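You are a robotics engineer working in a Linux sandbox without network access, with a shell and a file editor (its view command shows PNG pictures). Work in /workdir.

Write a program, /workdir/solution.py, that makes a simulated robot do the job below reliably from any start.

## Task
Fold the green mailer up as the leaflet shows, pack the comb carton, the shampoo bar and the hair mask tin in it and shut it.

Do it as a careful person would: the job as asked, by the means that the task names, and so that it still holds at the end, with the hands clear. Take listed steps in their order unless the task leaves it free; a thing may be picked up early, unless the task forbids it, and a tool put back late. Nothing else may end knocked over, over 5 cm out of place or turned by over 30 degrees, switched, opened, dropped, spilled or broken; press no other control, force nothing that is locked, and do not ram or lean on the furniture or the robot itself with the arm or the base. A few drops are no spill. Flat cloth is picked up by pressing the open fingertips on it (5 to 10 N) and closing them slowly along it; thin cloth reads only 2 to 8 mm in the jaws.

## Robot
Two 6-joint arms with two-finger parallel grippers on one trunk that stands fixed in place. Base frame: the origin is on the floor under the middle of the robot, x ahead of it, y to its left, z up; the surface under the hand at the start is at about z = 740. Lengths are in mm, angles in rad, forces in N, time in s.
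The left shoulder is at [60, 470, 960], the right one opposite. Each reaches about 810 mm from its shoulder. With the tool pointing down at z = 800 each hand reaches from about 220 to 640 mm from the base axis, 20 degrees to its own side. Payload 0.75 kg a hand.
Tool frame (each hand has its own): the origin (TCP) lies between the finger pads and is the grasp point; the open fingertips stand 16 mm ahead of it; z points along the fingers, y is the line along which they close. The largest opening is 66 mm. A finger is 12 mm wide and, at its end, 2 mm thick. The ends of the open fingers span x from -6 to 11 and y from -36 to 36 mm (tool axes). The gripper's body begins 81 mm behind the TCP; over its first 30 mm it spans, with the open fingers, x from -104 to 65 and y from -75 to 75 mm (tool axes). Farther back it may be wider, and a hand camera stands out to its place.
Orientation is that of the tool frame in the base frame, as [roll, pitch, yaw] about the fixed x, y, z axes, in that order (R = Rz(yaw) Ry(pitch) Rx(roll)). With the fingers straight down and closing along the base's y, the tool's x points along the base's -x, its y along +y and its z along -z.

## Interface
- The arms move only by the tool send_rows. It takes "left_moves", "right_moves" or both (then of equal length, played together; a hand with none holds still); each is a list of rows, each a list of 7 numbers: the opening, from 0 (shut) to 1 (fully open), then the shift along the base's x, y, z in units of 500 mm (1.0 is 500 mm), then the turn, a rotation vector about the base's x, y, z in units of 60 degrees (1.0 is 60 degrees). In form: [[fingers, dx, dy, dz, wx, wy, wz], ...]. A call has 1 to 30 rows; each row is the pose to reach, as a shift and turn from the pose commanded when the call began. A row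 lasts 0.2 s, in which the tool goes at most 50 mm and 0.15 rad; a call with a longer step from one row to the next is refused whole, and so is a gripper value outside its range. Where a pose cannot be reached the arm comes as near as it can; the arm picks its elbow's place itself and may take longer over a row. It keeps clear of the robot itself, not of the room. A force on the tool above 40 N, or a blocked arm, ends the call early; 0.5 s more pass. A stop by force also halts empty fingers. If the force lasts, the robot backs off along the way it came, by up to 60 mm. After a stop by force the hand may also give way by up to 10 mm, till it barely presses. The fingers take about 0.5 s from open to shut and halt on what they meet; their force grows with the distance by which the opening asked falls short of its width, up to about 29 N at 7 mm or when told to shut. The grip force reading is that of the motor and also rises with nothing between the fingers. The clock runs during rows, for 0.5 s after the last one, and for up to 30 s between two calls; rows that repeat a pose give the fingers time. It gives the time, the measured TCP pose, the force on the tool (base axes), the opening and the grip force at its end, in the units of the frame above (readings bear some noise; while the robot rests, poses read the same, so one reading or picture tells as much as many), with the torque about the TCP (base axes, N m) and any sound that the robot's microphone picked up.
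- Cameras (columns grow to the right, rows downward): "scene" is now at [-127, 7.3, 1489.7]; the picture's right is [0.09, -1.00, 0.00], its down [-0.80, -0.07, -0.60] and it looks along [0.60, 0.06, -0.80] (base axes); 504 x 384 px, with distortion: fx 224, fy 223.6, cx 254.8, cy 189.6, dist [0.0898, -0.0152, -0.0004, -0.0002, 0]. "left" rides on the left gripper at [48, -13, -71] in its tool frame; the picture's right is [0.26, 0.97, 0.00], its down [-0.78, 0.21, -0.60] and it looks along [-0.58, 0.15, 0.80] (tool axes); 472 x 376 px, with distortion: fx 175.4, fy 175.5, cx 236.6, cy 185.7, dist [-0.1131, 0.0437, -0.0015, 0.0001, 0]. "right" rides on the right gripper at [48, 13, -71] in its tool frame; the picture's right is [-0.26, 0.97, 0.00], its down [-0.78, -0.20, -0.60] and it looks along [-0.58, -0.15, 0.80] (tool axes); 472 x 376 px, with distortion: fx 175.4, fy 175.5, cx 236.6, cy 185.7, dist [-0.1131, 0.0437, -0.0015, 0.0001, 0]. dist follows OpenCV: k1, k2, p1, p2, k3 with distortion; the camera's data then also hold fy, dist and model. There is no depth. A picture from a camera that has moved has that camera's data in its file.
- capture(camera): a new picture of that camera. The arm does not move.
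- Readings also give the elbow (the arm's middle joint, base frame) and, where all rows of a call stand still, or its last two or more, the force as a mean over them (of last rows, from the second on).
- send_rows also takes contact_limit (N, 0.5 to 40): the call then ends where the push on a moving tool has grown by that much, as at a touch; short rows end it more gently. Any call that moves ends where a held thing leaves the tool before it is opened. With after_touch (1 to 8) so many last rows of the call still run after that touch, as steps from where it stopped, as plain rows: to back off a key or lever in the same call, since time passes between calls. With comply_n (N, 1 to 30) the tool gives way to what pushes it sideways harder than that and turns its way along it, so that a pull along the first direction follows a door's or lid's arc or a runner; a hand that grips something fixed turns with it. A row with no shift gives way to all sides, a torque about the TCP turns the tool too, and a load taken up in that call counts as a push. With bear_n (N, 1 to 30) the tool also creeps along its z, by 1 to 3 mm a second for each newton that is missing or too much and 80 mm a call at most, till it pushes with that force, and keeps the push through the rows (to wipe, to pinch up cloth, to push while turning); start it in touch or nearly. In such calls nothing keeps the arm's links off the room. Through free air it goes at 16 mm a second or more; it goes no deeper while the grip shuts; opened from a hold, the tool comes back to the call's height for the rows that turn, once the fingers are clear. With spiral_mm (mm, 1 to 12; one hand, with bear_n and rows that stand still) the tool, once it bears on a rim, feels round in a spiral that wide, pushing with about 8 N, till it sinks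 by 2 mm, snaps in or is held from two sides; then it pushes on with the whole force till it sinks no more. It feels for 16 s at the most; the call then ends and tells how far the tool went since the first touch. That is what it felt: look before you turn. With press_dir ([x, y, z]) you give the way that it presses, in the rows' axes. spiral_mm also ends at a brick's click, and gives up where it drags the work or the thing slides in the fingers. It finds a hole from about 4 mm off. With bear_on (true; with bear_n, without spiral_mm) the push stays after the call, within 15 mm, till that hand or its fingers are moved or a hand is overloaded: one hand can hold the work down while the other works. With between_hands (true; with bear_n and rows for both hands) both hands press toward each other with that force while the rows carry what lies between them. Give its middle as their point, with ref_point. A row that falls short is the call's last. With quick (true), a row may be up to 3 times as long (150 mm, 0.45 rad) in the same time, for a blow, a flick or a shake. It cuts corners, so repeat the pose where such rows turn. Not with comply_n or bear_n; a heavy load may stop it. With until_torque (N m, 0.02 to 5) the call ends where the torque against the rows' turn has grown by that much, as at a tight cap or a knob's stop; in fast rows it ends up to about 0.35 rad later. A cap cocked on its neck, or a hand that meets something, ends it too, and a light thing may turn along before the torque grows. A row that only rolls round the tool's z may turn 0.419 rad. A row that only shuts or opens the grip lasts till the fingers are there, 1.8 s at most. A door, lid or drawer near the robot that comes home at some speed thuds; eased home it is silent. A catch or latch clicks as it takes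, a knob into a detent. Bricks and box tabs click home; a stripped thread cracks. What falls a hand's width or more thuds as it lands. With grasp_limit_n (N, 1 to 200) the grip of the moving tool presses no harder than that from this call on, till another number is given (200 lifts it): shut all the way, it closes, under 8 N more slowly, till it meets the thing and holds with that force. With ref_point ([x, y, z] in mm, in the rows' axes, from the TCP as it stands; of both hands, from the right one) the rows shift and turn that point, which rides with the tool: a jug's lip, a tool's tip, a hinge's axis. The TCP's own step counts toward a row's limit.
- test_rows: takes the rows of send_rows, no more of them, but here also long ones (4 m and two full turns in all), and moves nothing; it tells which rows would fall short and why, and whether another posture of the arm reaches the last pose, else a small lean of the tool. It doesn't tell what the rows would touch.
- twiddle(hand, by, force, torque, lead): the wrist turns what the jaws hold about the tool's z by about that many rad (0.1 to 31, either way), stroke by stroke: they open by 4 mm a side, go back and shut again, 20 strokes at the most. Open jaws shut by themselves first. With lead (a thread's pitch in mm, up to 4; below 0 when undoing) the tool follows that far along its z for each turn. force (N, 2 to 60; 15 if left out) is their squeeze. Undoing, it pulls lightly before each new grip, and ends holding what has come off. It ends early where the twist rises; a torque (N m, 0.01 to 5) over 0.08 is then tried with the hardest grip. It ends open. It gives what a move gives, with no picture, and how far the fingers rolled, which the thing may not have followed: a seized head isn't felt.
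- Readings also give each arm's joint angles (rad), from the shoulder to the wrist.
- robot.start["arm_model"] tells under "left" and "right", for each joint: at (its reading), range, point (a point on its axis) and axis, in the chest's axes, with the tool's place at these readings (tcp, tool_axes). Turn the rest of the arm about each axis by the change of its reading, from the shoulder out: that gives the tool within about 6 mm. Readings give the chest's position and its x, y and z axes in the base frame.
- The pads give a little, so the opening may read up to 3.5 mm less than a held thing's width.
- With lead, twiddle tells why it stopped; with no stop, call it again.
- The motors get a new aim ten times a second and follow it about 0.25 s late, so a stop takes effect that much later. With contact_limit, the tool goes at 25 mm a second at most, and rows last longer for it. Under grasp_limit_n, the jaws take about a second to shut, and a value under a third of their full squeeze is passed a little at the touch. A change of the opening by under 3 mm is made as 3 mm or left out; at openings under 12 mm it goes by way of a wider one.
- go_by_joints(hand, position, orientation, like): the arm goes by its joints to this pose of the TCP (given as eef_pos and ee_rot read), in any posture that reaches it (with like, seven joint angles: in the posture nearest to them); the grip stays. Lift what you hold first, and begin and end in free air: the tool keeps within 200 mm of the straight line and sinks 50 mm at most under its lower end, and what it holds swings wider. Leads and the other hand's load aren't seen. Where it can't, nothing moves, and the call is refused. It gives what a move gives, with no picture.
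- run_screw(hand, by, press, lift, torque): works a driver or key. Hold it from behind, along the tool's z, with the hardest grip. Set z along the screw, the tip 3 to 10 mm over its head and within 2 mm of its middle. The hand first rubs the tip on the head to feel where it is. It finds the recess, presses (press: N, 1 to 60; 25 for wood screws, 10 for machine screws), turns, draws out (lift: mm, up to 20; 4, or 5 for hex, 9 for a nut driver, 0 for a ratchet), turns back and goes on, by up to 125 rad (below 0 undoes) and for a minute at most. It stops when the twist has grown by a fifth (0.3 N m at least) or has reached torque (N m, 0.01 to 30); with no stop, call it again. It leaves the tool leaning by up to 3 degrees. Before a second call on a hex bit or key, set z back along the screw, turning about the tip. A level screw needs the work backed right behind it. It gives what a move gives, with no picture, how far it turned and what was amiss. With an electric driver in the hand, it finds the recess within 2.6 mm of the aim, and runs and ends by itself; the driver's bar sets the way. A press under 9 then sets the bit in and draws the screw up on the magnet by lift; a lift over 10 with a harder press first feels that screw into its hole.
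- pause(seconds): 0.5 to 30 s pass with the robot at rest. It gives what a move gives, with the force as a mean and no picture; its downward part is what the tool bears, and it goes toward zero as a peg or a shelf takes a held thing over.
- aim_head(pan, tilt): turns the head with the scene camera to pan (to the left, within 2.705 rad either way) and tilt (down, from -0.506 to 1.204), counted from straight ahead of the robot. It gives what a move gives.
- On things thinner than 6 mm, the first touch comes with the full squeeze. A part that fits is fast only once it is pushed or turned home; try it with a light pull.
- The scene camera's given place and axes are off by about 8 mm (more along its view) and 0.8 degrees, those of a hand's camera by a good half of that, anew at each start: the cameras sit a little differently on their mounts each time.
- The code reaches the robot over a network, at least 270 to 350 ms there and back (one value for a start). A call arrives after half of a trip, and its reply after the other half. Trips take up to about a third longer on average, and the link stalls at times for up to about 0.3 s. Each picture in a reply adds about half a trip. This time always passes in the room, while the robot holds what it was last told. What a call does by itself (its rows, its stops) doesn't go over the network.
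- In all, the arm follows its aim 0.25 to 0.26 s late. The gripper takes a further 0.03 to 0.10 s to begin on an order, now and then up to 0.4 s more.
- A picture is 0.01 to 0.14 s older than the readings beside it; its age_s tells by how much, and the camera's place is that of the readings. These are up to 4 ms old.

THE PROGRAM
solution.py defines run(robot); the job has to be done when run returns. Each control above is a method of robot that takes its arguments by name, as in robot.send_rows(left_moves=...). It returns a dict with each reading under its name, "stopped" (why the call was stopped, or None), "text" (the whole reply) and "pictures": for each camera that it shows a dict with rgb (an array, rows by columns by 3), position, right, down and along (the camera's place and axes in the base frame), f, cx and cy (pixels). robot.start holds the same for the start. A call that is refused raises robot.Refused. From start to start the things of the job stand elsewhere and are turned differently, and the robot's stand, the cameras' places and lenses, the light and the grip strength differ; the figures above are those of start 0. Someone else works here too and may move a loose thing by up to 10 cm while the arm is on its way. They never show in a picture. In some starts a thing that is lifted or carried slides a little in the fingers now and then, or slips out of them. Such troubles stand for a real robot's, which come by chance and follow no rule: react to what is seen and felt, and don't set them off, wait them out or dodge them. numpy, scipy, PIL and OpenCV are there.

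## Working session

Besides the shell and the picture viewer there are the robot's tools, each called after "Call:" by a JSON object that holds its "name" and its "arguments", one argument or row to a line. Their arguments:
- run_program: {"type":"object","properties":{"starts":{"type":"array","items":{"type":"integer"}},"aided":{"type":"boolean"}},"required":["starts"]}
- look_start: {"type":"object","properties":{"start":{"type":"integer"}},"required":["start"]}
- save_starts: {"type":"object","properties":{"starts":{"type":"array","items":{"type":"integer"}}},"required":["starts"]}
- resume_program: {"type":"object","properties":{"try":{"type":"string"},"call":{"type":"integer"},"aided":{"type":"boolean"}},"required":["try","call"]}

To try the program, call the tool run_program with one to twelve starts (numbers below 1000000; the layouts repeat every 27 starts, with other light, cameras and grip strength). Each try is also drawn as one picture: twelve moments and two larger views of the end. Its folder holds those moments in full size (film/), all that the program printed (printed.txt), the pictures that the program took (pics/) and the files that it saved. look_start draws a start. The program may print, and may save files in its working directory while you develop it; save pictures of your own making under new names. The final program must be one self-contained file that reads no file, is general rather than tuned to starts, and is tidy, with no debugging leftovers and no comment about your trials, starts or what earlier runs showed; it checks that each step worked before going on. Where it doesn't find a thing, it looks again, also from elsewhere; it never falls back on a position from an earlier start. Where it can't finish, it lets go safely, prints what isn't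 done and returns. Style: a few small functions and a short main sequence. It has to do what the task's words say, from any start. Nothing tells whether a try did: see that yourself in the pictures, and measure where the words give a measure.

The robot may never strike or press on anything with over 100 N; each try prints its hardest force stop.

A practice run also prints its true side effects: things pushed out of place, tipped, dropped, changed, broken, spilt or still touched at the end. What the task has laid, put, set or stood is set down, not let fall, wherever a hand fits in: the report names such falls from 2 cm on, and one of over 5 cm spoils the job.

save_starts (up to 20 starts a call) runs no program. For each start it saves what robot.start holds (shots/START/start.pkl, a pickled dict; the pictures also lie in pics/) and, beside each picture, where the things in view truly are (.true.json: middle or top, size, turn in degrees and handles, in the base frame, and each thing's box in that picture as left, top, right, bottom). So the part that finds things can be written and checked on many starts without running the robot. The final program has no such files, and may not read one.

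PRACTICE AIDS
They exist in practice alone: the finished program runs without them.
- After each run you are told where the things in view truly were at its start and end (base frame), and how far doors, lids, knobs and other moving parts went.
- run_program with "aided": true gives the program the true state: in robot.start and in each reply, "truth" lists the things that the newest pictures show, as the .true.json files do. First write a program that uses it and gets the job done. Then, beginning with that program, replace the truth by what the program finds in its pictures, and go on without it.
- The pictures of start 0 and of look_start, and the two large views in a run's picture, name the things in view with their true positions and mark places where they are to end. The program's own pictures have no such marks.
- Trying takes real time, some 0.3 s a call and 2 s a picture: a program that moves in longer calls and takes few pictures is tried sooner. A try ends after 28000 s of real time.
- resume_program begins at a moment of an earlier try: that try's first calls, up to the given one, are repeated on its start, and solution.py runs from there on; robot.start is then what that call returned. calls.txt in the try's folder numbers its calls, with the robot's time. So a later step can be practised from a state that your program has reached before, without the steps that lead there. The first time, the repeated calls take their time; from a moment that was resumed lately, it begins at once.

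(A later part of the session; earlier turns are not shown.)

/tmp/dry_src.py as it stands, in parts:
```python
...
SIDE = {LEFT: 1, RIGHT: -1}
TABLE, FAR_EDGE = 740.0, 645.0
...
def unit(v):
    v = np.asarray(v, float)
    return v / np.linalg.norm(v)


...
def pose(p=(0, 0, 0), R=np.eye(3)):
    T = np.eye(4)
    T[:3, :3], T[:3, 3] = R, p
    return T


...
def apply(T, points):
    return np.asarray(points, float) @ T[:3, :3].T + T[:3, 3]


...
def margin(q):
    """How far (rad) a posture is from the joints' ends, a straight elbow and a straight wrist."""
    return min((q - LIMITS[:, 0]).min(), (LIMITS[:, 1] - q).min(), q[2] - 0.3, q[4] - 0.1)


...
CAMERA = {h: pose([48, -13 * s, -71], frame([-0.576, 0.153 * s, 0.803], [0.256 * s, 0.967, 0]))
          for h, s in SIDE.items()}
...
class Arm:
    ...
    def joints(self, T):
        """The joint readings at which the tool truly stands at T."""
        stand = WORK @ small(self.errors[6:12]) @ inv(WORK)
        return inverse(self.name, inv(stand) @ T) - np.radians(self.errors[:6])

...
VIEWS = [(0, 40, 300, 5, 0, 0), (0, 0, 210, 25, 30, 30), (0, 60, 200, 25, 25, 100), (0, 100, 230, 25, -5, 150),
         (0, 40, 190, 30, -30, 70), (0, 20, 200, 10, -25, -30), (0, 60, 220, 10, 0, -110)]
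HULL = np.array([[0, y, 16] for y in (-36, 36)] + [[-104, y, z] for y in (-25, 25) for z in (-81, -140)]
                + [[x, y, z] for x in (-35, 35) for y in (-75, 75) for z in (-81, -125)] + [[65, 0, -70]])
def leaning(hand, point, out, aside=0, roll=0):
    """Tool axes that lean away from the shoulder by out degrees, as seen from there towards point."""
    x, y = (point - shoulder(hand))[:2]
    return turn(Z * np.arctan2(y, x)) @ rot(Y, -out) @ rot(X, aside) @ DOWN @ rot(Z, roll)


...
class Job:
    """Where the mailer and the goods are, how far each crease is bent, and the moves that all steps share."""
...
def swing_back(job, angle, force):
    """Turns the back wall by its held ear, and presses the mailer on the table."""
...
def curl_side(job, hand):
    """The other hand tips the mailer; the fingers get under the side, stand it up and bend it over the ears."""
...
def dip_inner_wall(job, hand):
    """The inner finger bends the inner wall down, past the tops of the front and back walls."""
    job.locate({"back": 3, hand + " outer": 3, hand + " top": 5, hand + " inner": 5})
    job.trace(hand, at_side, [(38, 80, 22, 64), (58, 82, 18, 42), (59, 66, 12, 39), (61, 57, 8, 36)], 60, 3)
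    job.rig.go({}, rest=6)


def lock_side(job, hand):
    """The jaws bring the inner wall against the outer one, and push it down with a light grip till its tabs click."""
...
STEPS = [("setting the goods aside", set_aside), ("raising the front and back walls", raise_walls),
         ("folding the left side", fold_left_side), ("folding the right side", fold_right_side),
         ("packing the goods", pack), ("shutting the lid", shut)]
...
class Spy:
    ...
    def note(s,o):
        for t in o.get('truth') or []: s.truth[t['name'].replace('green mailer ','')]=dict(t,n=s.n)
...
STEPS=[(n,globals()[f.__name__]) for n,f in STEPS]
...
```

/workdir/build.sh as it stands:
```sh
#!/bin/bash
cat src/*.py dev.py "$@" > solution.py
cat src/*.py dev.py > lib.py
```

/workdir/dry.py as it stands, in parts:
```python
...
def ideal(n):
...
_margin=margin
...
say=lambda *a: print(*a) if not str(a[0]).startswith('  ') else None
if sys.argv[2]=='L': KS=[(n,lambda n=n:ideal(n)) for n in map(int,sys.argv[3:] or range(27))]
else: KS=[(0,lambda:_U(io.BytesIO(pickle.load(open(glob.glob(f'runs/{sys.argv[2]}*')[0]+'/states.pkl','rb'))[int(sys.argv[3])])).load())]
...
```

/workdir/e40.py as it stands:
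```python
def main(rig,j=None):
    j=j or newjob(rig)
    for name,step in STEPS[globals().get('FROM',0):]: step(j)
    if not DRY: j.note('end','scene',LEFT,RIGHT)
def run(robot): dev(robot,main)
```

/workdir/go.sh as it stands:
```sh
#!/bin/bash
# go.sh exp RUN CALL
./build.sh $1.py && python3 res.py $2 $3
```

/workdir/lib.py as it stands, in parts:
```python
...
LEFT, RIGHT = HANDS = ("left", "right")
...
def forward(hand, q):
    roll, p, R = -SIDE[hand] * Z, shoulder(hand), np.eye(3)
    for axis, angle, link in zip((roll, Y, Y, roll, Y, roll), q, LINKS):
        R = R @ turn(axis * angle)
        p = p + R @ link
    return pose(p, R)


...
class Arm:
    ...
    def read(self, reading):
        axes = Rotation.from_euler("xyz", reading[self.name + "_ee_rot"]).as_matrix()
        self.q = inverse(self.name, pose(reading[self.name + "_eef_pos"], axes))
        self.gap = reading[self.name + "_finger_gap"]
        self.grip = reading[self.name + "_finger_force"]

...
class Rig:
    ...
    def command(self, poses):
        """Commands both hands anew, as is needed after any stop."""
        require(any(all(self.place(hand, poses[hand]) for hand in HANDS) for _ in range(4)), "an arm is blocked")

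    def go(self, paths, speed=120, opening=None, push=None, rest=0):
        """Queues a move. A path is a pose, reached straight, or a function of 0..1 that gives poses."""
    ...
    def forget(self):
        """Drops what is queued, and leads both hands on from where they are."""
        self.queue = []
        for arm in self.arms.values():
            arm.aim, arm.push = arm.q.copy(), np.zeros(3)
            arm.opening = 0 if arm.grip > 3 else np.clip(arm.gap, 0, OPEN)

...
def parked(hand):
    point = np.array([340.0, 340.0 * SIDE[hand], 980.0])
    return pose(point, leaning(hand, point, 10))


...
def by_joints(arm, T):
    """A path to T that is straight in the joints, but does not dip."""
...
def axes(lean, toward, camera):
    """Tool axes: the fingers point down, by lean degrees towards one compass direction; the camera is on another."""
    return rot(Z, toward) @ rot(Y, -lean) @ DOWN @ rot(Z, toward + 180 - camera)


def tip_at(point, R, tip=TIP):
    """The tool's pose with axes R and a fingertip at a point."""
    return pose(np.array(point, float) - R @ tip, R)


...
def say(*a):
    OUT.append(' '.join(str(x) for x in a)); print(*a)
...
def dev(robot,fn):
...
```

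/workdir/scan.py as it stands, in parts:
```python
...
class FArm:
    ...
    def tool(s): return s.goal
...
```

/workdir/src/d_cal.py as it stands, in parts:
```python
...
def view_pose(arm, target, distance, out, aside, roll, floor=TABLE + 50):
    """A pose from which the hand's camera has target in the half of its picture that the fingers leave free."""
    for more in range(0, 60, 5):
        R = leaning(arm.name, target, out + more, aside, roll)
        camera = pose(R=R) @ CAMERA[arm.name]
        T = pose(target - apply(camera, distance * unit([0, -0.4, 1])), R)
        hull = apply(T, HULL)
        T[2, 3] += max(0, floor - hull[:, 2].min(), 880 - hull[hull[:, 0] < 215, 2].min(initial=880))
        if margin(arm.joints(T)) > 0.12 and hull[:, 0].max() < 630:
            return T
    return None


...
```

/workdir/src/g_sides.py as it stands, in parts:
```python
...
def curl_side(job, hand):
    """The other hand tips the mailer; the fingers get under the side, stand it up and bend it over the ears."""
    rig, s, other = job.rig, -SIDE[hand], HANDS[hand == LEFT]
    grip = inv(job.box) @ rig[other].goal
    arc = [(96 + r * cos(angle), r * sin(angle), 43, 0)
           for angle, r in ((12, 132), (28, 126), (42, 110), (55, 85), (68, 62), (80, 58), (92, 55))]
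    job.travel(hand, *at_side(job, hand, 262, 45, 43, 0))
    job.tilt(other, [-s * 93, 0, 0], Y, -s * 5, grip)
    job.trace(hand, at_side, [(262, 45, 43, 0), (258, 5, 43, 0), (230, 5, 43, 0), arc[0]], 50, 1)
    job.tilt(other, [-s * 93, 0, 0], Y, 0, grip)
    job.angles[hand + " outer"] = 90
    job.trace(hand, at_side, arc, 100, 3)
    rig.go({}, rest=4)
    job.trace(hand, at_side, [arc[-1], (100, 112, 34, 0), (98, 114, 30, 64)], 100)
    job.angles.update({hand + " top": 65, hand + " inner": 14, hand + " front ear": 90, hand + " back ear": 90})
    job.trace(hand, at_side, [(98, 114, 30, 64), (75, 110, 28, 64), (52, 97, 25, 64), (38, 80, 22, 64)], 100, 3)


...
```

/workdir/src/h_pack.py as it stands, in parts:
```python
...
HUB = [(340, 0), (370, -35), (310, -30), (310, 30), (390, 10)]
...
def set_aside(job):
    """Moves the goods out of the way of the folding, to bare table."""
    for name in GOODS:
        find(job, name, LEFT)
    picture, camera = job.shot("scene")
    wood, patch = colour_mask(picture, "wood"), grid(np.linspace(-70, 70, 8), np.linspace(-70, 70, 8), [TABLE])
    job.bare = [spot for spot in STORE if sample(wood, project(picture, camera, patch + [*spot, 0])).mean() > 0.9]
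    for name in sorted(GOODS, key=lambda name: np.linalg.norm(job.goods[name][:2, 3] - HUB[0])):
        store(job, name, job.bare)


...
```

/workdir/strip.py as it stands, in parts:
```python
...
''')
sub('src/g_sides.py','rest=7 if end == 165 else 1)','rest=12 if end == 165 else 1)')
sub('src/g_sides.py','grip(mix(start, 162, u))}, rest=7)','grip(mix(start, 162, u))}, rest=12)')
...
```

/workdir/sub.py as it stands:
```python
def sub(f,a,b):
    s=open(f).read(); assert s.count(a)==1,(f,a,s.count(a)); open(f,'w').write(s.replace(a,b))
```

```bash
cd /workdir && python3 - <<'E'
from sub import sub
sub('src/h_pack.py','np.linalg.norm(job.goods[name][:2, 3] - HUB[0])','np.linalg.norm(job.goods[name][:2, 3] - [370, -40])')
E
python3 t9.py | sed -E 's/\[[0-9 -]*\]//g' | grep -E ":[0-9] |DRAG|can"
cat > e59.py <<'E'
def main(rig,j=None):
    rig.command({h:parked(h) for h in HANDS}); rig.forget()
    arm=rig[LEFT]
    def st(l): say(l,np.degrees(arm.q).astype(int),arm.force,'%.0f'%np.linalg.norm(arm.force),arm.tool[:3,3])
    # free air: stretch and draw back
    Q=lambda e,l:forward(LEFT,np.radians([-57,l,e,0,70,0]))
    rig.go({LEFT:by_joints(arm,Q(45,48))},speed=200); rig.run(); st('start')
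    for e,l in ((30,56),(22,61),(26,58),(30,56),(36,53),(45,48),(22,56),(28,58),(22,60),(28,52)):
        try: rig.go({LEFT:by_joints(arm,Q(e,l))},speed=200); rig.run()
        except Failed as x: say('X',x)
        st((e,l))
    rig.go({LEFT:by_joints(arm,parked(LEFT))},speed=200); rig.run()
    arm=rig[RIGHT]; P=lambda y,z:tip_at([400,y,z],axes(0,0,0))
    rig.go({RIGHT:by_joints(arm,P(-620,800))},speed=200,opening={RIGHT:0}); rig.run(); st('over')
    try:
        rig.go({RIGHT:P(-620,715)},speed=200); rig.go({RIGHT:P(-620,800)},speed=200); rig.go({RIGHT:P(-560,800)},rest=2); rig.run(); st('bumped')
        rig.go({RIGHT:P(-560,660)},speed=60); rig.run(); st('pressed')
    except Failed as x: say('X',x); st('after')
    rig.go({RIGHT:P(-560,800)},rest=2); rig.run(); st('end')
def run(robot): dev(robot,main)
E
./build.sh e59.py; python3 - <<'E'
exec(open('/workdir/lib.py').read())
for s in (1,-1): print(forward(LEFT,np.radians([57*s,56,30,0,70,0]))[:3,3])
E
```

```text
DRAG 4 rs- ls>:109 rs>:205 rc- lc- rc- rc- lc>:11 rc>:54 rh- lh>:599 rh>:54 | rc>:50 rs>:169 rh>:999
DRAG 12 rh>:54 rc- lc>:135 rc>:56 rs- ls- rs- rs- ls>:587 rs>:49 | rc>:53 rs>:143 rh>:999
DRAG 21 rh- lh>:38 rh>:165 rs- ls>:109 rs>:48 rc- lc- rc- rc- lc>:567 rc>:46 | rc>:39 rs>:49 rh>:999
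[420.8 -85.6 916.8]
[ 420.8 1025.6  916.8]
```

```bash
cd /workdir && sed -i 's/np.radians(\[-57,l,e/np.radians([57,l,e/' e59.py && ./build.sh e59.py
```

```text
(no output)
```

Call:
{"name": "run_program", "arguments": {
  "starts": [141],
  "aided": true
}}

```text
start 141: the program ran to its end; ended at 55 s after 30 calls; force stops 4, the hardest at 66 N; side effects: none; picture: runs/098_start141/film.png
truly, at the start (base frame, mm): green mailer middle [330.0, -105.0, 741.0], turned -90.0 degrees; comb carton middle [405.0, 205.0, 748.0], turned -58.0 degrees; green mailer inside top [334.0, -105.0, 743.0], turned -90.0 degrees; shampoo bar middle [301.0, 190.0, 750.0], turned -109.0 degrees; hair mask tin middle [597.0, 232.0, 749.0], turned 55.0 degrees; green mailer back wall middle [425.0, -105.0, 741.0], turned to -0.0 degrees (shut 90.0, open 0.0); green mailer left outer wall middle [331.0, 24.0, 741.0], turned to -0.0 degrees (shut 90.0, open 0.0); green mailer front wall middle [236.0, -104.0, 741.0], turned to 0.0 degrees (shut 90.0, open 0.0); green mailer left back ear middle [424.0, 11.0, 741.0], turned to 0.0 degrees (shut 90.0, open 0.0); green mailer left front ear middle [238.0, 12.0, 741.0], turned to -0.0 degrees (shut 90.0, open 0.0); green mailer left wall top middle [331.0, 63.0, 741.0], turned to 0.0 degrees (shut 90.0, open 0.0); green mailer right outer wall middle [330.0, -234.0, 741.0], turned to -0.0 degrees (shut 90.0, open 0.0); green mailer right back ear middle [423.0, -222.0, 741.0], turned to 0.0 degrees (shut 90.0, open 0.0); green mailer left inner wall middle [331.0, 101.0, 741.0], turned to 0.0 degrees (shut 90.0, open 0.0); green mailer right front ear middle [237.0, -221.0, 741.0], turned to -0.0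 degrees (shut 90.0, open 0.0); green mailer lid middle [518.0, -106.0, 741.0], turned to -0.0 degrees (shut 90.0, open 0.0)
truly, at the end (base frame, mm): green mailer middle [330.0, -105.0, 741.0], turned -90.0 degrees; comb carton middle [405.0, 205.0, 748.0], turned -58.0 degrees; green mailer inside top [334.0, -105.0, 743.0], turned -90.0 degrees; shampoo bar middle [301.0, 190.0, 750.0], turned -109.0 degrees; hair mask tin middle [597.0, 232.0, 749.0], turned 55.0 degrees; green mailer right inner wall middle [330.0, -311.0, 741.0], turned to 0.0 degrees (shut 90.0, open 0.0); green mailer right wall top middle [330.0, -273.0, 741.0], turned to 0.0 degrees (shut 90.0, open 0.0); green mailer left inner wall middle [331.0, 101.0, 741.0], turned to 0.0 degrees (shut 90.0, open 0.0); green mailer right outer wall middle [330.0, -234.0, 741.0], turned to -0.0 degrees (shut 90.0, open 0.0); green mailer right back ear middle [423.0, -222.0, 741.0], turned to 0.0 degrees (shut 90.0, open 0.0); green mailer left wall top middle [331.0, 63.0, 741.0], turned to 0.0 degrees (shut 90.0, open 0.0); green mailer right lid wing middle [517.0, -214.0, 741.0], turned to 0.0 degrees (shut 90.0, open 0.0); green mailer right front ear middle [237.0, -221.0, 741.0], turned to -0.0 degrees (shut 90.0, open 0.0); green mailer left outer wall middle [331.0, 24.0, 741.0], turned to -0.0 degrees (shut 90.0, open 0.0); green mailer left back ear middle [424.0, 11.0, 741.0], turned to 0.0 degrees (shut 90.0, open 0.0); green mailer left front ear middle [238.0, 12.0, 741.0], turned to -0.0 degrees (shut 90.0, open 0.0)
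truly, parts that move: green mailer back wall turns from 90 (shut) to 0 (open) degrees: -0 at the start, -0 to -0 on the way, -0 at the end; green mailer left outer wall turns from 90 (shut) to 0 (open) degrees: -0 at the start, -0 to -0 on the way, -0 at the end; green mailer front wall turns from 90 (shut) to 0 (open) degrees: 0 at the start, 0 to 0 on the way, 0 at the end; green mailer left back ear turns from 90 (shut) to 0 (open) degrees: 0 at the start, 0 to 0 on the way, 0 at the end; green mailer left front ear turns from 90 (shut) to 0 (open) degrees: -0 at the start, -0 to -0 on the way, -0 at the end; green mailer left wall top turns from 90 (shut) to 0 (open) degrees: 0 at the start, 0 to 0 on the way, 0 at the end; green mailer right outer wall turns from 90 (shut) to 0 (open) degrees: -0 at the start, -0 to -0 on the way, -0 at the end; green mailer right back ear turns from 90 (shut) to 0 (open) degrees: 0 at the start, 0 to 0 on the way, 0 at the end
```

```bash
cd /workdir && d=$(ls -d runs/* | tail -1); grep -v "^$" $d/printed.txt | cut -c1-200 | head -50
```

```text
start [56 47 45  0 69  0] [-16.7  23.2  -3.8] 29 [397.8 -48.4 905.4]
(30, 56) [56 56 30  0 70  0] [-17.5  27.2  -3.3] 33 [419.5 -83.4 912.5]
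MARGIN main l 0.08 [57 60 21  0 70  0]
(22, 61) [56 60 23  0 69  0] [-15.2  23.1  -1.8] 28 [429.8 -98.1 908.6]
(26, 58) [56 58 25  0 70  0] [ 17.8 -27.7   2.3] 33 [428.3 -91.9 919.8]
(30, 56) [56 55 29  0 70  0] [ 19.5 -30.    2.5] 36 [423.1 -83.8 918.4]
(36, 53) [56 53 35  0 70  0] [ 19.9 -29.5   1.2] 36 [414.9 -72.9 913.8]
(45, 48) [56 48 43  0 70  0] [ 17.5 -27.5   1.9] 33 [400.9 -51.4 912.6]
MARGIN main l 0.08 [57 55 22  0 70  0]
(22, 56) [56 55 22  0 70  0] [-9.2 15.  -1.9] 18 [ 430.5 -101.3  973.4]
(28, 58) [57 56 31  0 67  0] [ 4.4 -7.5  6. ] 11 [421.  -86.9 904. ]
MARGIN main l 0.08 [57 59 21  0 70  0]
(22, 60) [57 58 26  0 67  0] [-16.3  26.8  -3.6] 32 [427.8 -98.  918.4]
(28, 52) [57 51 28  0 69  0] [ 14.8 -22.8   1.9] 27 [423.3 -89.6 973.3]
over [-24  18 114   0  46 155] [-9.7  4.8  2.9] 11 [ 398.9 -620.9  817.6]
   [17] ['stops so far: 1, the hardest at 62 N', 'stopped in row 5 (right hand): the force on the tool passed its limit at 62 N (the readings are from after the stop); the commanded pose is now the me
   [18] ['stops so far: 1, the hardest at 62 N']
   [19] ['stops so far: 1, the hardest at 62 N']
   [20] ['stops so far: 1, the hardest at 62 N']
bumped [-15  16 119   0  43 164] [12.7 -4.5 -5.7] 15 [ 397.4 -563.4  814.2]
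   [21] ['stops so far: 2, the hardest at 66 N', 'stopped in row 8 (right hand): the force on the tool passed its limit at 66 N (the readings are from after the stop); the commanded pose is now the me
   [22] ['stops so far: 2, the hardest at 66 N']
   [23] ['stops so far: 2, the hardest at 66 N']
   [24] ['stops so far: 3, the hardest at 66 N', 'stopped in row 7 (right hand): the force on the tool passed its limit at 41 N (the readings are from after the stop); the commanded pose is now the me
   [25] ['stops so far: 3, the hardest at 66 N']
   [26] ['stops so far: 3, the hardest at 66 N']
   [27] ['stops so far: 4, the hardest at 66 N', 'stopped in row 7 (right hand): the force on the tool passed its limit at 43 N (the readings are from after the stop); the commanded pose is now the me
   [28] ['stops so far: 4, the hardest at 66 N']
   [29] ['stops so far: 4, the hardest at 66 N']
X stopped in row 7 (right hand): the force on the tool passed its limit at 43 N (the readings are from after the stop)
after [-14  25 120   0  31 165] [-3.6  0.2 -0.8] 4 [ 402.8 -561.9  756. ]
   [30] ['stops so far: 4, the hardest at 66 N']
end [-14  15 120   0  43 164] [-1.1  1.7 -8.1] 8 [ 395.3 -559.6  816.2]
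```

```bash
cd /workdir && ./build.sh e40.py && cat > t10.py <<'E'
import sys
sys.argv=['dry.py','e40.py','L']
s=open('dry.py').read(); exec(s[:s.index("if sys.argv[2]=='L'")])
def vp(arm, target, distance, out, aside, roll, el, floor=TABLE + 50):
    for more in range(0, 60, 5):
        R = leaning(arm.name, target, out + more, aside, roll)
        camera = pose(R=R) @ CAMERA[arm.name]
        T = pose(target - apply(camera, distance * unit([0, -0.4, 1])), R)
        hull = apply(T, HULL)
        T[2, 3] += max(0, floor - hull[:, 2].min(), 880 - hull[hull[:, 0] < 215, 2].min(initial=880))
        q=arm.joints(T)
        if _margin(q) > 0.12 and q[2]>el and hull[:, 0].max() < 630:
            return '%d/%d'%(out+more,np.degrees(q[2]))
    return '--'
for n in (0,3,5,6,7,8,13,14,20):
    k=ideal(n); j=k['j']
    for el in (0,0.9):
        print(n,j.box[:2,3],el,*[' '.join(vp(j.rig[h],apply(j.box,[x,y,0]),d,o,a*SIDE[h],r*SIDE[h],el) for x,y,d,o,a,r in VIEWS)+'  |' for h in HANDS])
E
python3 t10.py
```

```text
0 [ 324. -136.] 0 15/38 25/53 30/40 30/40 30/43 20/32 25/45  | 5/104 25/120 25/121 45/150 30/124 10/107 10/109  |
0 [ 324. -136.] 0.9 20/59 25/53 35/53 35/57 35/54 30/61 30/60  | 5/104 25/120 25/121 45/150 30/124 10/107 10/109  |
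3 [ 343. -100.] 0 10/31 25/64 25/47 25/47 30/60 15/35 20/48  | 5/91 25/112 25/109 35/126 30/113 10/95 10/95  |
3 [ 343. -100.] 0.9 15/56 25/64 30/59 30/62 30/60 20/51 25/63  | 5/91 25/112 25/109 35/126 30/113 10/95 10/95  |
5 [ 307. -153.] 0 15/33 25/44 30/36 30/39 35/51 25/45 25/42  | 5/108 25/122 25/125 45/151 30/128 10/112 10/113  |
5 [ 307. -153.] 0.9 20/56 30/56 40/61 35/56 35/51 30/57 30/58  | 5/108 25/122 25/125 45/151 30/128 10/112 10/113  |
6 [ 330. -105.] 0 10/40 25/65 25/55 25/59 30/64 15/40 15/38  | 5/92 25/115 25/108 25/110 30/114 10/97 10/94  |
6 [ 330. -105.] 0.9 15/61 25/65 25/55 25/59 30/64 20/54 20/56  | 5/92 25/115 25/108 25/110 30/114 10/97 10/94  |
7 [ 299. -259.] 0 30/48 45/37 55/44 45/39 85/61 50/50 40/39  | 5/122 25/136 25/136 30/146 40/146 10/128 10/127  |
7 [ 299. -259.] 0.9 35/65 55/57 60/52 65/74 85/61 55/57 45/54  | 5/122 25/136 25/136 30/146 40/146 10/128 10/127  |
8 [353. -99.] 0 15/52 25/63 25/40 25/37 30/56 20/48 20/41  | 5/91 25/111 25/109 35/127 30/113 10/94 10/95  |
8 [353. -99.] 0.9 15/52 25/63 30/54 30/55 30/56 25/60 25/58  | 5/91 25/111 25/109 35/127 30/113 10/94 10/95  |
13 [ 300. -200.] 0 20/34 30/30 40/43 35/38 45/51 35/49 30/39  | 5/115 25/129 25/130 45/155 30/134 10/120 10/120  |
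13 [ 300. -200.] 0.9 25/57 40/58 45/54 40/54 45/51 40/59 35/55  | 5/115 25/129 25/130 45/155 30/134 10/120 10/120  |
14 [ 395. -198.] 0 25/30 40/40 55/49 45/39 65/56 45/49 40/44  | 5/99 25/119 25/116 45/143 30/120 10/104 10/103  |
14 [ 395. -198.] 0.9 30/54 45/51 60/56 65/74 65/56 50/58 45/57  | 5/99 25/119 25/116 45/143 30/120 10/104 10/103  |
20 [ 360. -157.] 0 20/44 25/31 35/36 35/44 40/49 30/45 30/46  | 5/99 25/119 25/117 45/143 30/120 10/103 10/103  |
20 [ 360. -157.] 0.9 25/63 35/58 45/59 40/58 45/58 35/56 35/60  | 5/99 25/119 25/117 45/143 30/120 10/103 10/103  |
```

```bash
cd /workdir && python3 - <<'E'
from sub import sub
sub('src/d_cal.py','''        if margin(arm.joints(T)) > 0.12 and hull[:, 0].max() < 630:''','''        q = arm.joints(T)
        if margin(q) > 0.12 and q[2] > 0.9 and hull[:, 0].max() < 630:''')
E
cat > e60.py <<'E'
_tilt=Job.tilt
def _t2(self,hand,point,axis,deg,grip):
    _tilt(self,hand,point,axis,deg,grip)
    if deg and axis[1]:
        self.rig.go({},rest=2); self.note('tilted','scene',LEFT,RIGHT); T=self.rig.robot.truth
        say({k:T[k]['centre'] for k in T if 'inner' in k or 'top' in k})
Job.tilt=_t2
def main(rig,j=None):
    curl_side(j,LEFT); swing_back(j,85,7); dip_inner_wall(j,LEFT); swing_back(j,90,12); lock_side(j,LEFT)
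    for name,step in STEPS[3:4]: step(j)
    j.note('end','scene',LEFT,RIGHT)
def run(robot): dev(robot,main)
E
./go.sh e60 097_start143 164
```

```text
/workdir/runs/097_start143
```

Call:
{"name": "resume_program", "arguments": {
  "try": "runs/097_start143",
  "call": 164,
  "aided": true
}}

```text
start 143: the program ran to its end; ended at 711 s after 85 calls; force stops 0; side effects: none; picture: runs/099_start143/film.png
truly, at the start (base frame, mm): green mailer middle [353.0, -99.0, 741.0], turned -116.0 degrees; comb carton middle [586.0, 181.0, 748.0], turned -138.0 degrees; green mailer inside top [357.0, -101.0, 743.0], turned -116.0 degrees; shampoo bar middle [316.0, 224.0, 750.0], turned 36.0 degrees; hair mask tin middle [472.0, 227.0, 749.0], turned 7.0 degrees; green mailer front wall middle [269.0, -57.0, 741.0], turned to 0.0 degrees (shut 90.0, open 0.0); green mailer left inner wall middle [445.0, 86.0, 741.0], turned to 0.0 degrees (shut 90.0, open 0.0); green mailer right outer wall middle [296.0, -215.0, 741.0], turned to -0.0 degrees (shut 90.0, open 0.0); green mailer back wall middle [438.0, -141.0, 741.0], turned to -0.0 degrees (shut 90.0, open 0.0); green mailer right front ear middle [218.0, -162.0, 741.0], turned to -0.0 degrees (shut 90.0, open 0.0); green mailer right back ear middle [385.0, -245.0, 741.0], turned to 0.0 degrees (shut 90.0, open 0.0); green mailer right wall top middle [278.0, -249.0, 741.0], turned to 0.0 degrees (shut 90.0, open 0.0); green mailer left wall top middle [428.0, 51.0, 741.0], turned to 0.0 degrees (shut 90.0, open 0.0); green mailer left outer wall middle [411.0, 16.0, 741.0], turned to -0.0 degrees (shut 90.0, open 0.0); green mailer left front ear middle [322.0, 47.0, 741.0], turned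 to -0.0 degrees (shut 90.0, open 0.0); green mailer right inner wall middle [261.0, -284.0, 741.0], turned to 0.0 degrees (shut 90.0, open 0.0)
truly, at the end (base frame, mm): green mailer middle [401.0, -16.0, 741.0], turned -90.0 degrees; comb carton middle [350.0, -767.0, 748.0], turned 80.0 degrees; green mailer inside top [405.0, -16.0, 743.0], turned -90.0 degrees; shampoo bar middle [351.0, -640.0, 750.0], turned -120.0 degrees; hair mask tin middle [482.0, -641.0, 749.0], turned -96.0 degrees; green mailer left lid wing middle [461.0, 92.0, 870.0], turned to 0.8 degrees (shut 90.0, open 0.0); green mailer left wall top middle [400.0, 74.0, 812.0], turned to 90.6 degrees (shut 90.0, open 0.0); green mailer left outer wall middle [400.0, 77.0, 777.0], turned to 89.6 degrees (shut 90.0, open 0.0); green mailer left inner wall middle [400.0, 70.0, 777.0], turned to 88.8 degrees (shut 90.0, open 0.0); green mailer lid middle [462.0, -16.0, 870.0], turned to -0.8 degrees (shut 90.0, open 0.0); green mailer front wall middle [342.0, -17.0, 777.0], turned to 90.4 degrees (shut 90.0, open 0.0); green mailer tuck flap middle [464.0, -16.0, 959.0], turned to -0.1 degrees (shut 90.0, open 0.0); green mailer back wall middle [460.0, -16.0, 777.0], turned to 89.3 degrees (shut 90.0, open 0.0); green mailer right lid wing middle [463.0, -125.0, 870.0], turned to -1.4 degrees (shut 90.0, open 0.0); green mailer right wall top middle [401.0, -107.0, 812.0], turned to 91.8 degrees (shut 90.0, open 0.0); green mailer right inner wall middle [401.0, -103.0, 777.0], turned to 87.6 degrees (shut 90.0, open 0.0)
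truly, parts that move: green mailer front wall turns from 90 (shut) to 0 (open) degrees: 0 at the start, 0 to 159.5 on the way, 90.4 at the end; green mailer left inner wall turns from 90 (shut) to 0 (open) degrees: 0 at the start, 0 to 109.1 on the way, 88.8 at the end; green mailer right outer wall turns from 90 (shut) to 0 (open) degrees: -0 at the start, -0.1 to 90.3 on the way, 89.6 at the end; green mailer back wall turns from 90 (shut) to 0 (open) degrees: -0 at the start, -0.6 to 92.3 on the way, 89.3 at the end; green mailer right front ear turns from 90 (shut) to 0 (open) degrees: -0 at the start, -71.7 to 123.8 on the way, 89.5 at the end; green mailer right back ear turns from 90 (shut) to 0 (open) degrees: 0 at the start, 0 to 159.5 on the way, 89.5 at the end; green mailer right wall top turns from 90 (shut) to 0 (open) degrees: 0 at the start, 0 to 97 on the way, 91.8 at the end; green mailer left wall top turns from 90 (shut) to 0 (open) degrees: 0 at the start, 0 to 98.3 on the way, 90.6 at the end
```

```bash
cd /workdir && d=$(ls -d runs/* | tail -1); grep -v "^$" $d/printed.txt | grep -v "KEPT\|moved" | cut -c1-230 | head -50
```

```text
>> curl_side left
[169 483s] tilted box[386, -51, 747] -123 t3 | F90 B82 rfe-38 rbe85 RO3 | l [-262  -14   41] e[-1 -1 -1] F[10 -3 -4] g0 | r [93 23 13] e[ 2  0 -2] F[ 8 12 -4] g2
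{'right wall top': [296.0, -193.0, 742.0], 'right inner wall': [275.0, -225.0, 742.0], 'left inner wall': [497.0, 122.0, 760.0], 'left wall top': [476.0, 90.0, 757.0]}
>> dip_inner_wall left
[173 499s] dip_inner_wall box[372, -54, 741] -115 t0 | B86 lfe90 rfe-38 lbe90 rbe93 LO90 LT67 LI13 | l [-76  -3  70] e[-1  1  2] F[-8 11  4] g64 | r [86 22 10] e[ 3  0 -3] F[ 0  3 10] g2
>> lock_side left
   [176] ['stopped in row 4 (left hand): the held thing left the tool; the commanded pose is now the measured one']
   [183] ['heard: click, click']
[188 537s] lock_side box[374, -54, 741] -116 t0 | B90 lfe89 rfe-38 lbe89 rbe92 LO89 LT80 LI98 Ltab85.2/3.7 | l [-85 -12 105] e[0 0 0] F[ 11 -15  -1] g0 | r [88 21  7] e[ 4 -1 -4] F[0 0 4] g2
>> fold_right_side
[191 544s] fold_right_side box[374, -54, 741] -116 t0 | B90 lfe89 rfe-38 lbe89 rbe92 LO89 LT80 LI98 Ltab85.2/3.7 | l [-89 -11 105] e[0 0 0] F[-14  17  -1] g30 | r [87 21  7] e[ 4 -1 -4] F[0 0 4] g2
[195 552s] fold_right_side box[374, -54, 742] -116 t0 | F88 lfe89 rfe-38 lbe89 rbe60 LO89 LT81 LI98 Ltab86.6/3.6 | l [-90  -9  21] e[-1  0 -1] F[-2  2 -2] g8 | r [83 -2 77] e[ 1 -1  0] F[ 0 -2 -9] g16
[198 555s] fold_right_side box[379, -49, 742] -119 t0 | F88 B90 lfe89 rfe-38 lbe89 rbe60 LO89 LT81 LI98 Ltab86.6/3.5 | l [-89 -10  20] e[ 1 -3 -1] F[ 0 -4 15] g8 | r [90  0 78] e[ 0 -1  1] F[2 4 0] g16
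>> fold_back_ear right
[203 572s] fold_back_ear box[379, -49, 741] -119 t0 | F88 B88 lfe89 rfe-38 lbe89 rbe89 LO89 LT81 LI98 rw-1 Ltab86.4/3.5 | l [-90 -10  21] e[ 1 -3 -1] F[-3  2  6] g8 | r [84 17 98] e[-1  0  0] F[ 1  3 -8] g0
>> fold_front_ear right
[206 579s] fold_front_ear box[379, -49, 741] -119 t0 | F88 B88 lfe89 rfe-38 lbe89 rbe89 LO89 LT81 LI98 Ltab86.4/3.5 | l [-89 -11  21] e[ 1 -3 -1] F[-3  2  7] g8 | r [122 -81  98] e[0 0 0] F[ -8 -11   0] g44
[215 619s] fold_right_side box[387, 22, 742] -79 t0 | F91 B88 lfe89 lbe89 LO89 LT81 LI98 rw-1 Ltab86.6/3.5 | l [-90 -13  21] e[ 0  0 -1] F[ 7 -8 10] g8 | r [190 -21 129] e[0 0 0] F[-9 -8  1] g0
>> curl_side right
[220 626s] tilted box[385, 25, 749] -78 t5 | F91 B88 lfe89 rfe84 lbe89 LO89 LT81 LI98 lid-1 Ltab86.4/3.5 | l [-94 -14  21] e[-2 -1 -2] F[  9 -13  -3] g8 | r [262 -10  43] e[ 0  0 -1] F[ 3  0 -3] g0
{'right wall top': [418.0, -139.0, 762.0], 'right inner wall': [426.0, -177.0, 765.0], 'left inner wall': [367.0, 113.0, 779.0], 'left wall top': [366.0, 118.0, 813.0]}
>> dip_inner_wall right
[224 641s] dip_inner_wall box[387, 26, 741] -78 t0 | F90 B88 rfe90 lbe89 rbe90 LO90 LT81 LI98 RO90 RT69 RI14 rw-1 Ltab86.5/3.5 | l [-90 -12  20] e[-3 -1 -2] F[-6  8 10] g8 | r [ 70 -23  68] e[2 2 1] F[-10 -14   4] g64
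>> lock_side right
   [230] ['heard: click, click']
[235 674s] lock_side box[388, 25, 741] -77 t0 | F90 rfe89 lbe89 rbe89 LO89 LT82 LI98 RO89 RT80 RI98 rw-1 Ltab86.6/3.5 Rtab85.4/3.7 | l [-90 -13  20] e[-2 -1 -2] F[1 0 3] g8 | r [ 86 -10 105] e[0 0 0] F[ 9 13 -4] g0
>> press_side right
[240 690s] press_side box[403, -15, 741] -89 t0 | F90 B89 rbe89 LO89 LT82 RO89 RT80 RI98 rw-1 Rtab85.4/3.7 | l [-194  -18  128] e[-1  0  0] F[-1  0 -2] g0 | r [ 85  -8 104] e[0 0 0] F[ -7 -10   2] g0
>> press_side left
[244 701s] press_side box[402, -20, 741] -90 t0 | F90 B89 LO89 LT82 LI97 RO89 RT91 RI87 Ltab85.3/3.5 Rtab85.3/2.3 | l [-91  -7 104] e[0 0 0] F[-9 13  2] g0
[249 710s] end box[401, -16, 741] -90 t0 | F90 B89 LO89 LT90 LI88 RT91 RI87 rw-1 Ltab85.3/2.5 | l [-191  -20  129] e[0 0 0] F[ 11 -11  -2] g0
```

```bash
cd /workdir && python3 - <<'E'
from sub import sub
sub('src/g_sides.py','(258, 5, 43, 0), (230, 5, 43, 0)','(258, 8, 43, 0), (230, 8, 43, 0)')
E
./build.sh e40.py && python3 dry.py e40.py L 0 | tail -1; python3 mc.py 27
```

```text
0 rows time 640
take_handle:990 r n 27 bad 1 min -0.00 med 0.56 [ 21  70  39  42  93 -27]
take_handle:991 r n 27 bad 1 min -0.05 med 0.56 [ 21  73  38  42  91 -28]
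take_handle:992 r n 27 bad 1 min -0.05 med 0.59 [ 21  72  38  42  91 -28]
take_handle:993 r n 27 bad 1 min -0.01 med 0.61 [ 23  70  43  43  88 -29]
take_handle:997 r n 27 bad 0 min 0.04 med 0.36 [ 24  67  46  41  87 -29]
fold_back_ear:1102 l n 27 bad 0 min 0.07 med 0.23 [  28   66   38   56   69 -119]
fold_back_ear:1103 l n 27 bad 0 min 0.04 med 0.18 [  30   67   44   58   63 -124]
fold_back_ear:1108 l n 81 bad 0 min 0.05 med 0.22 [  30   66   45   59   63 -125]
crease_tuck:1534 r n 27 bad 1 min -0.00 med 0.30 [ 43  32 123 175  67 -89]
crease_tuck:1535 r n 27 bad 1 min -0.00 med 0.30 [ 43  31 124 175  66 -89]
```

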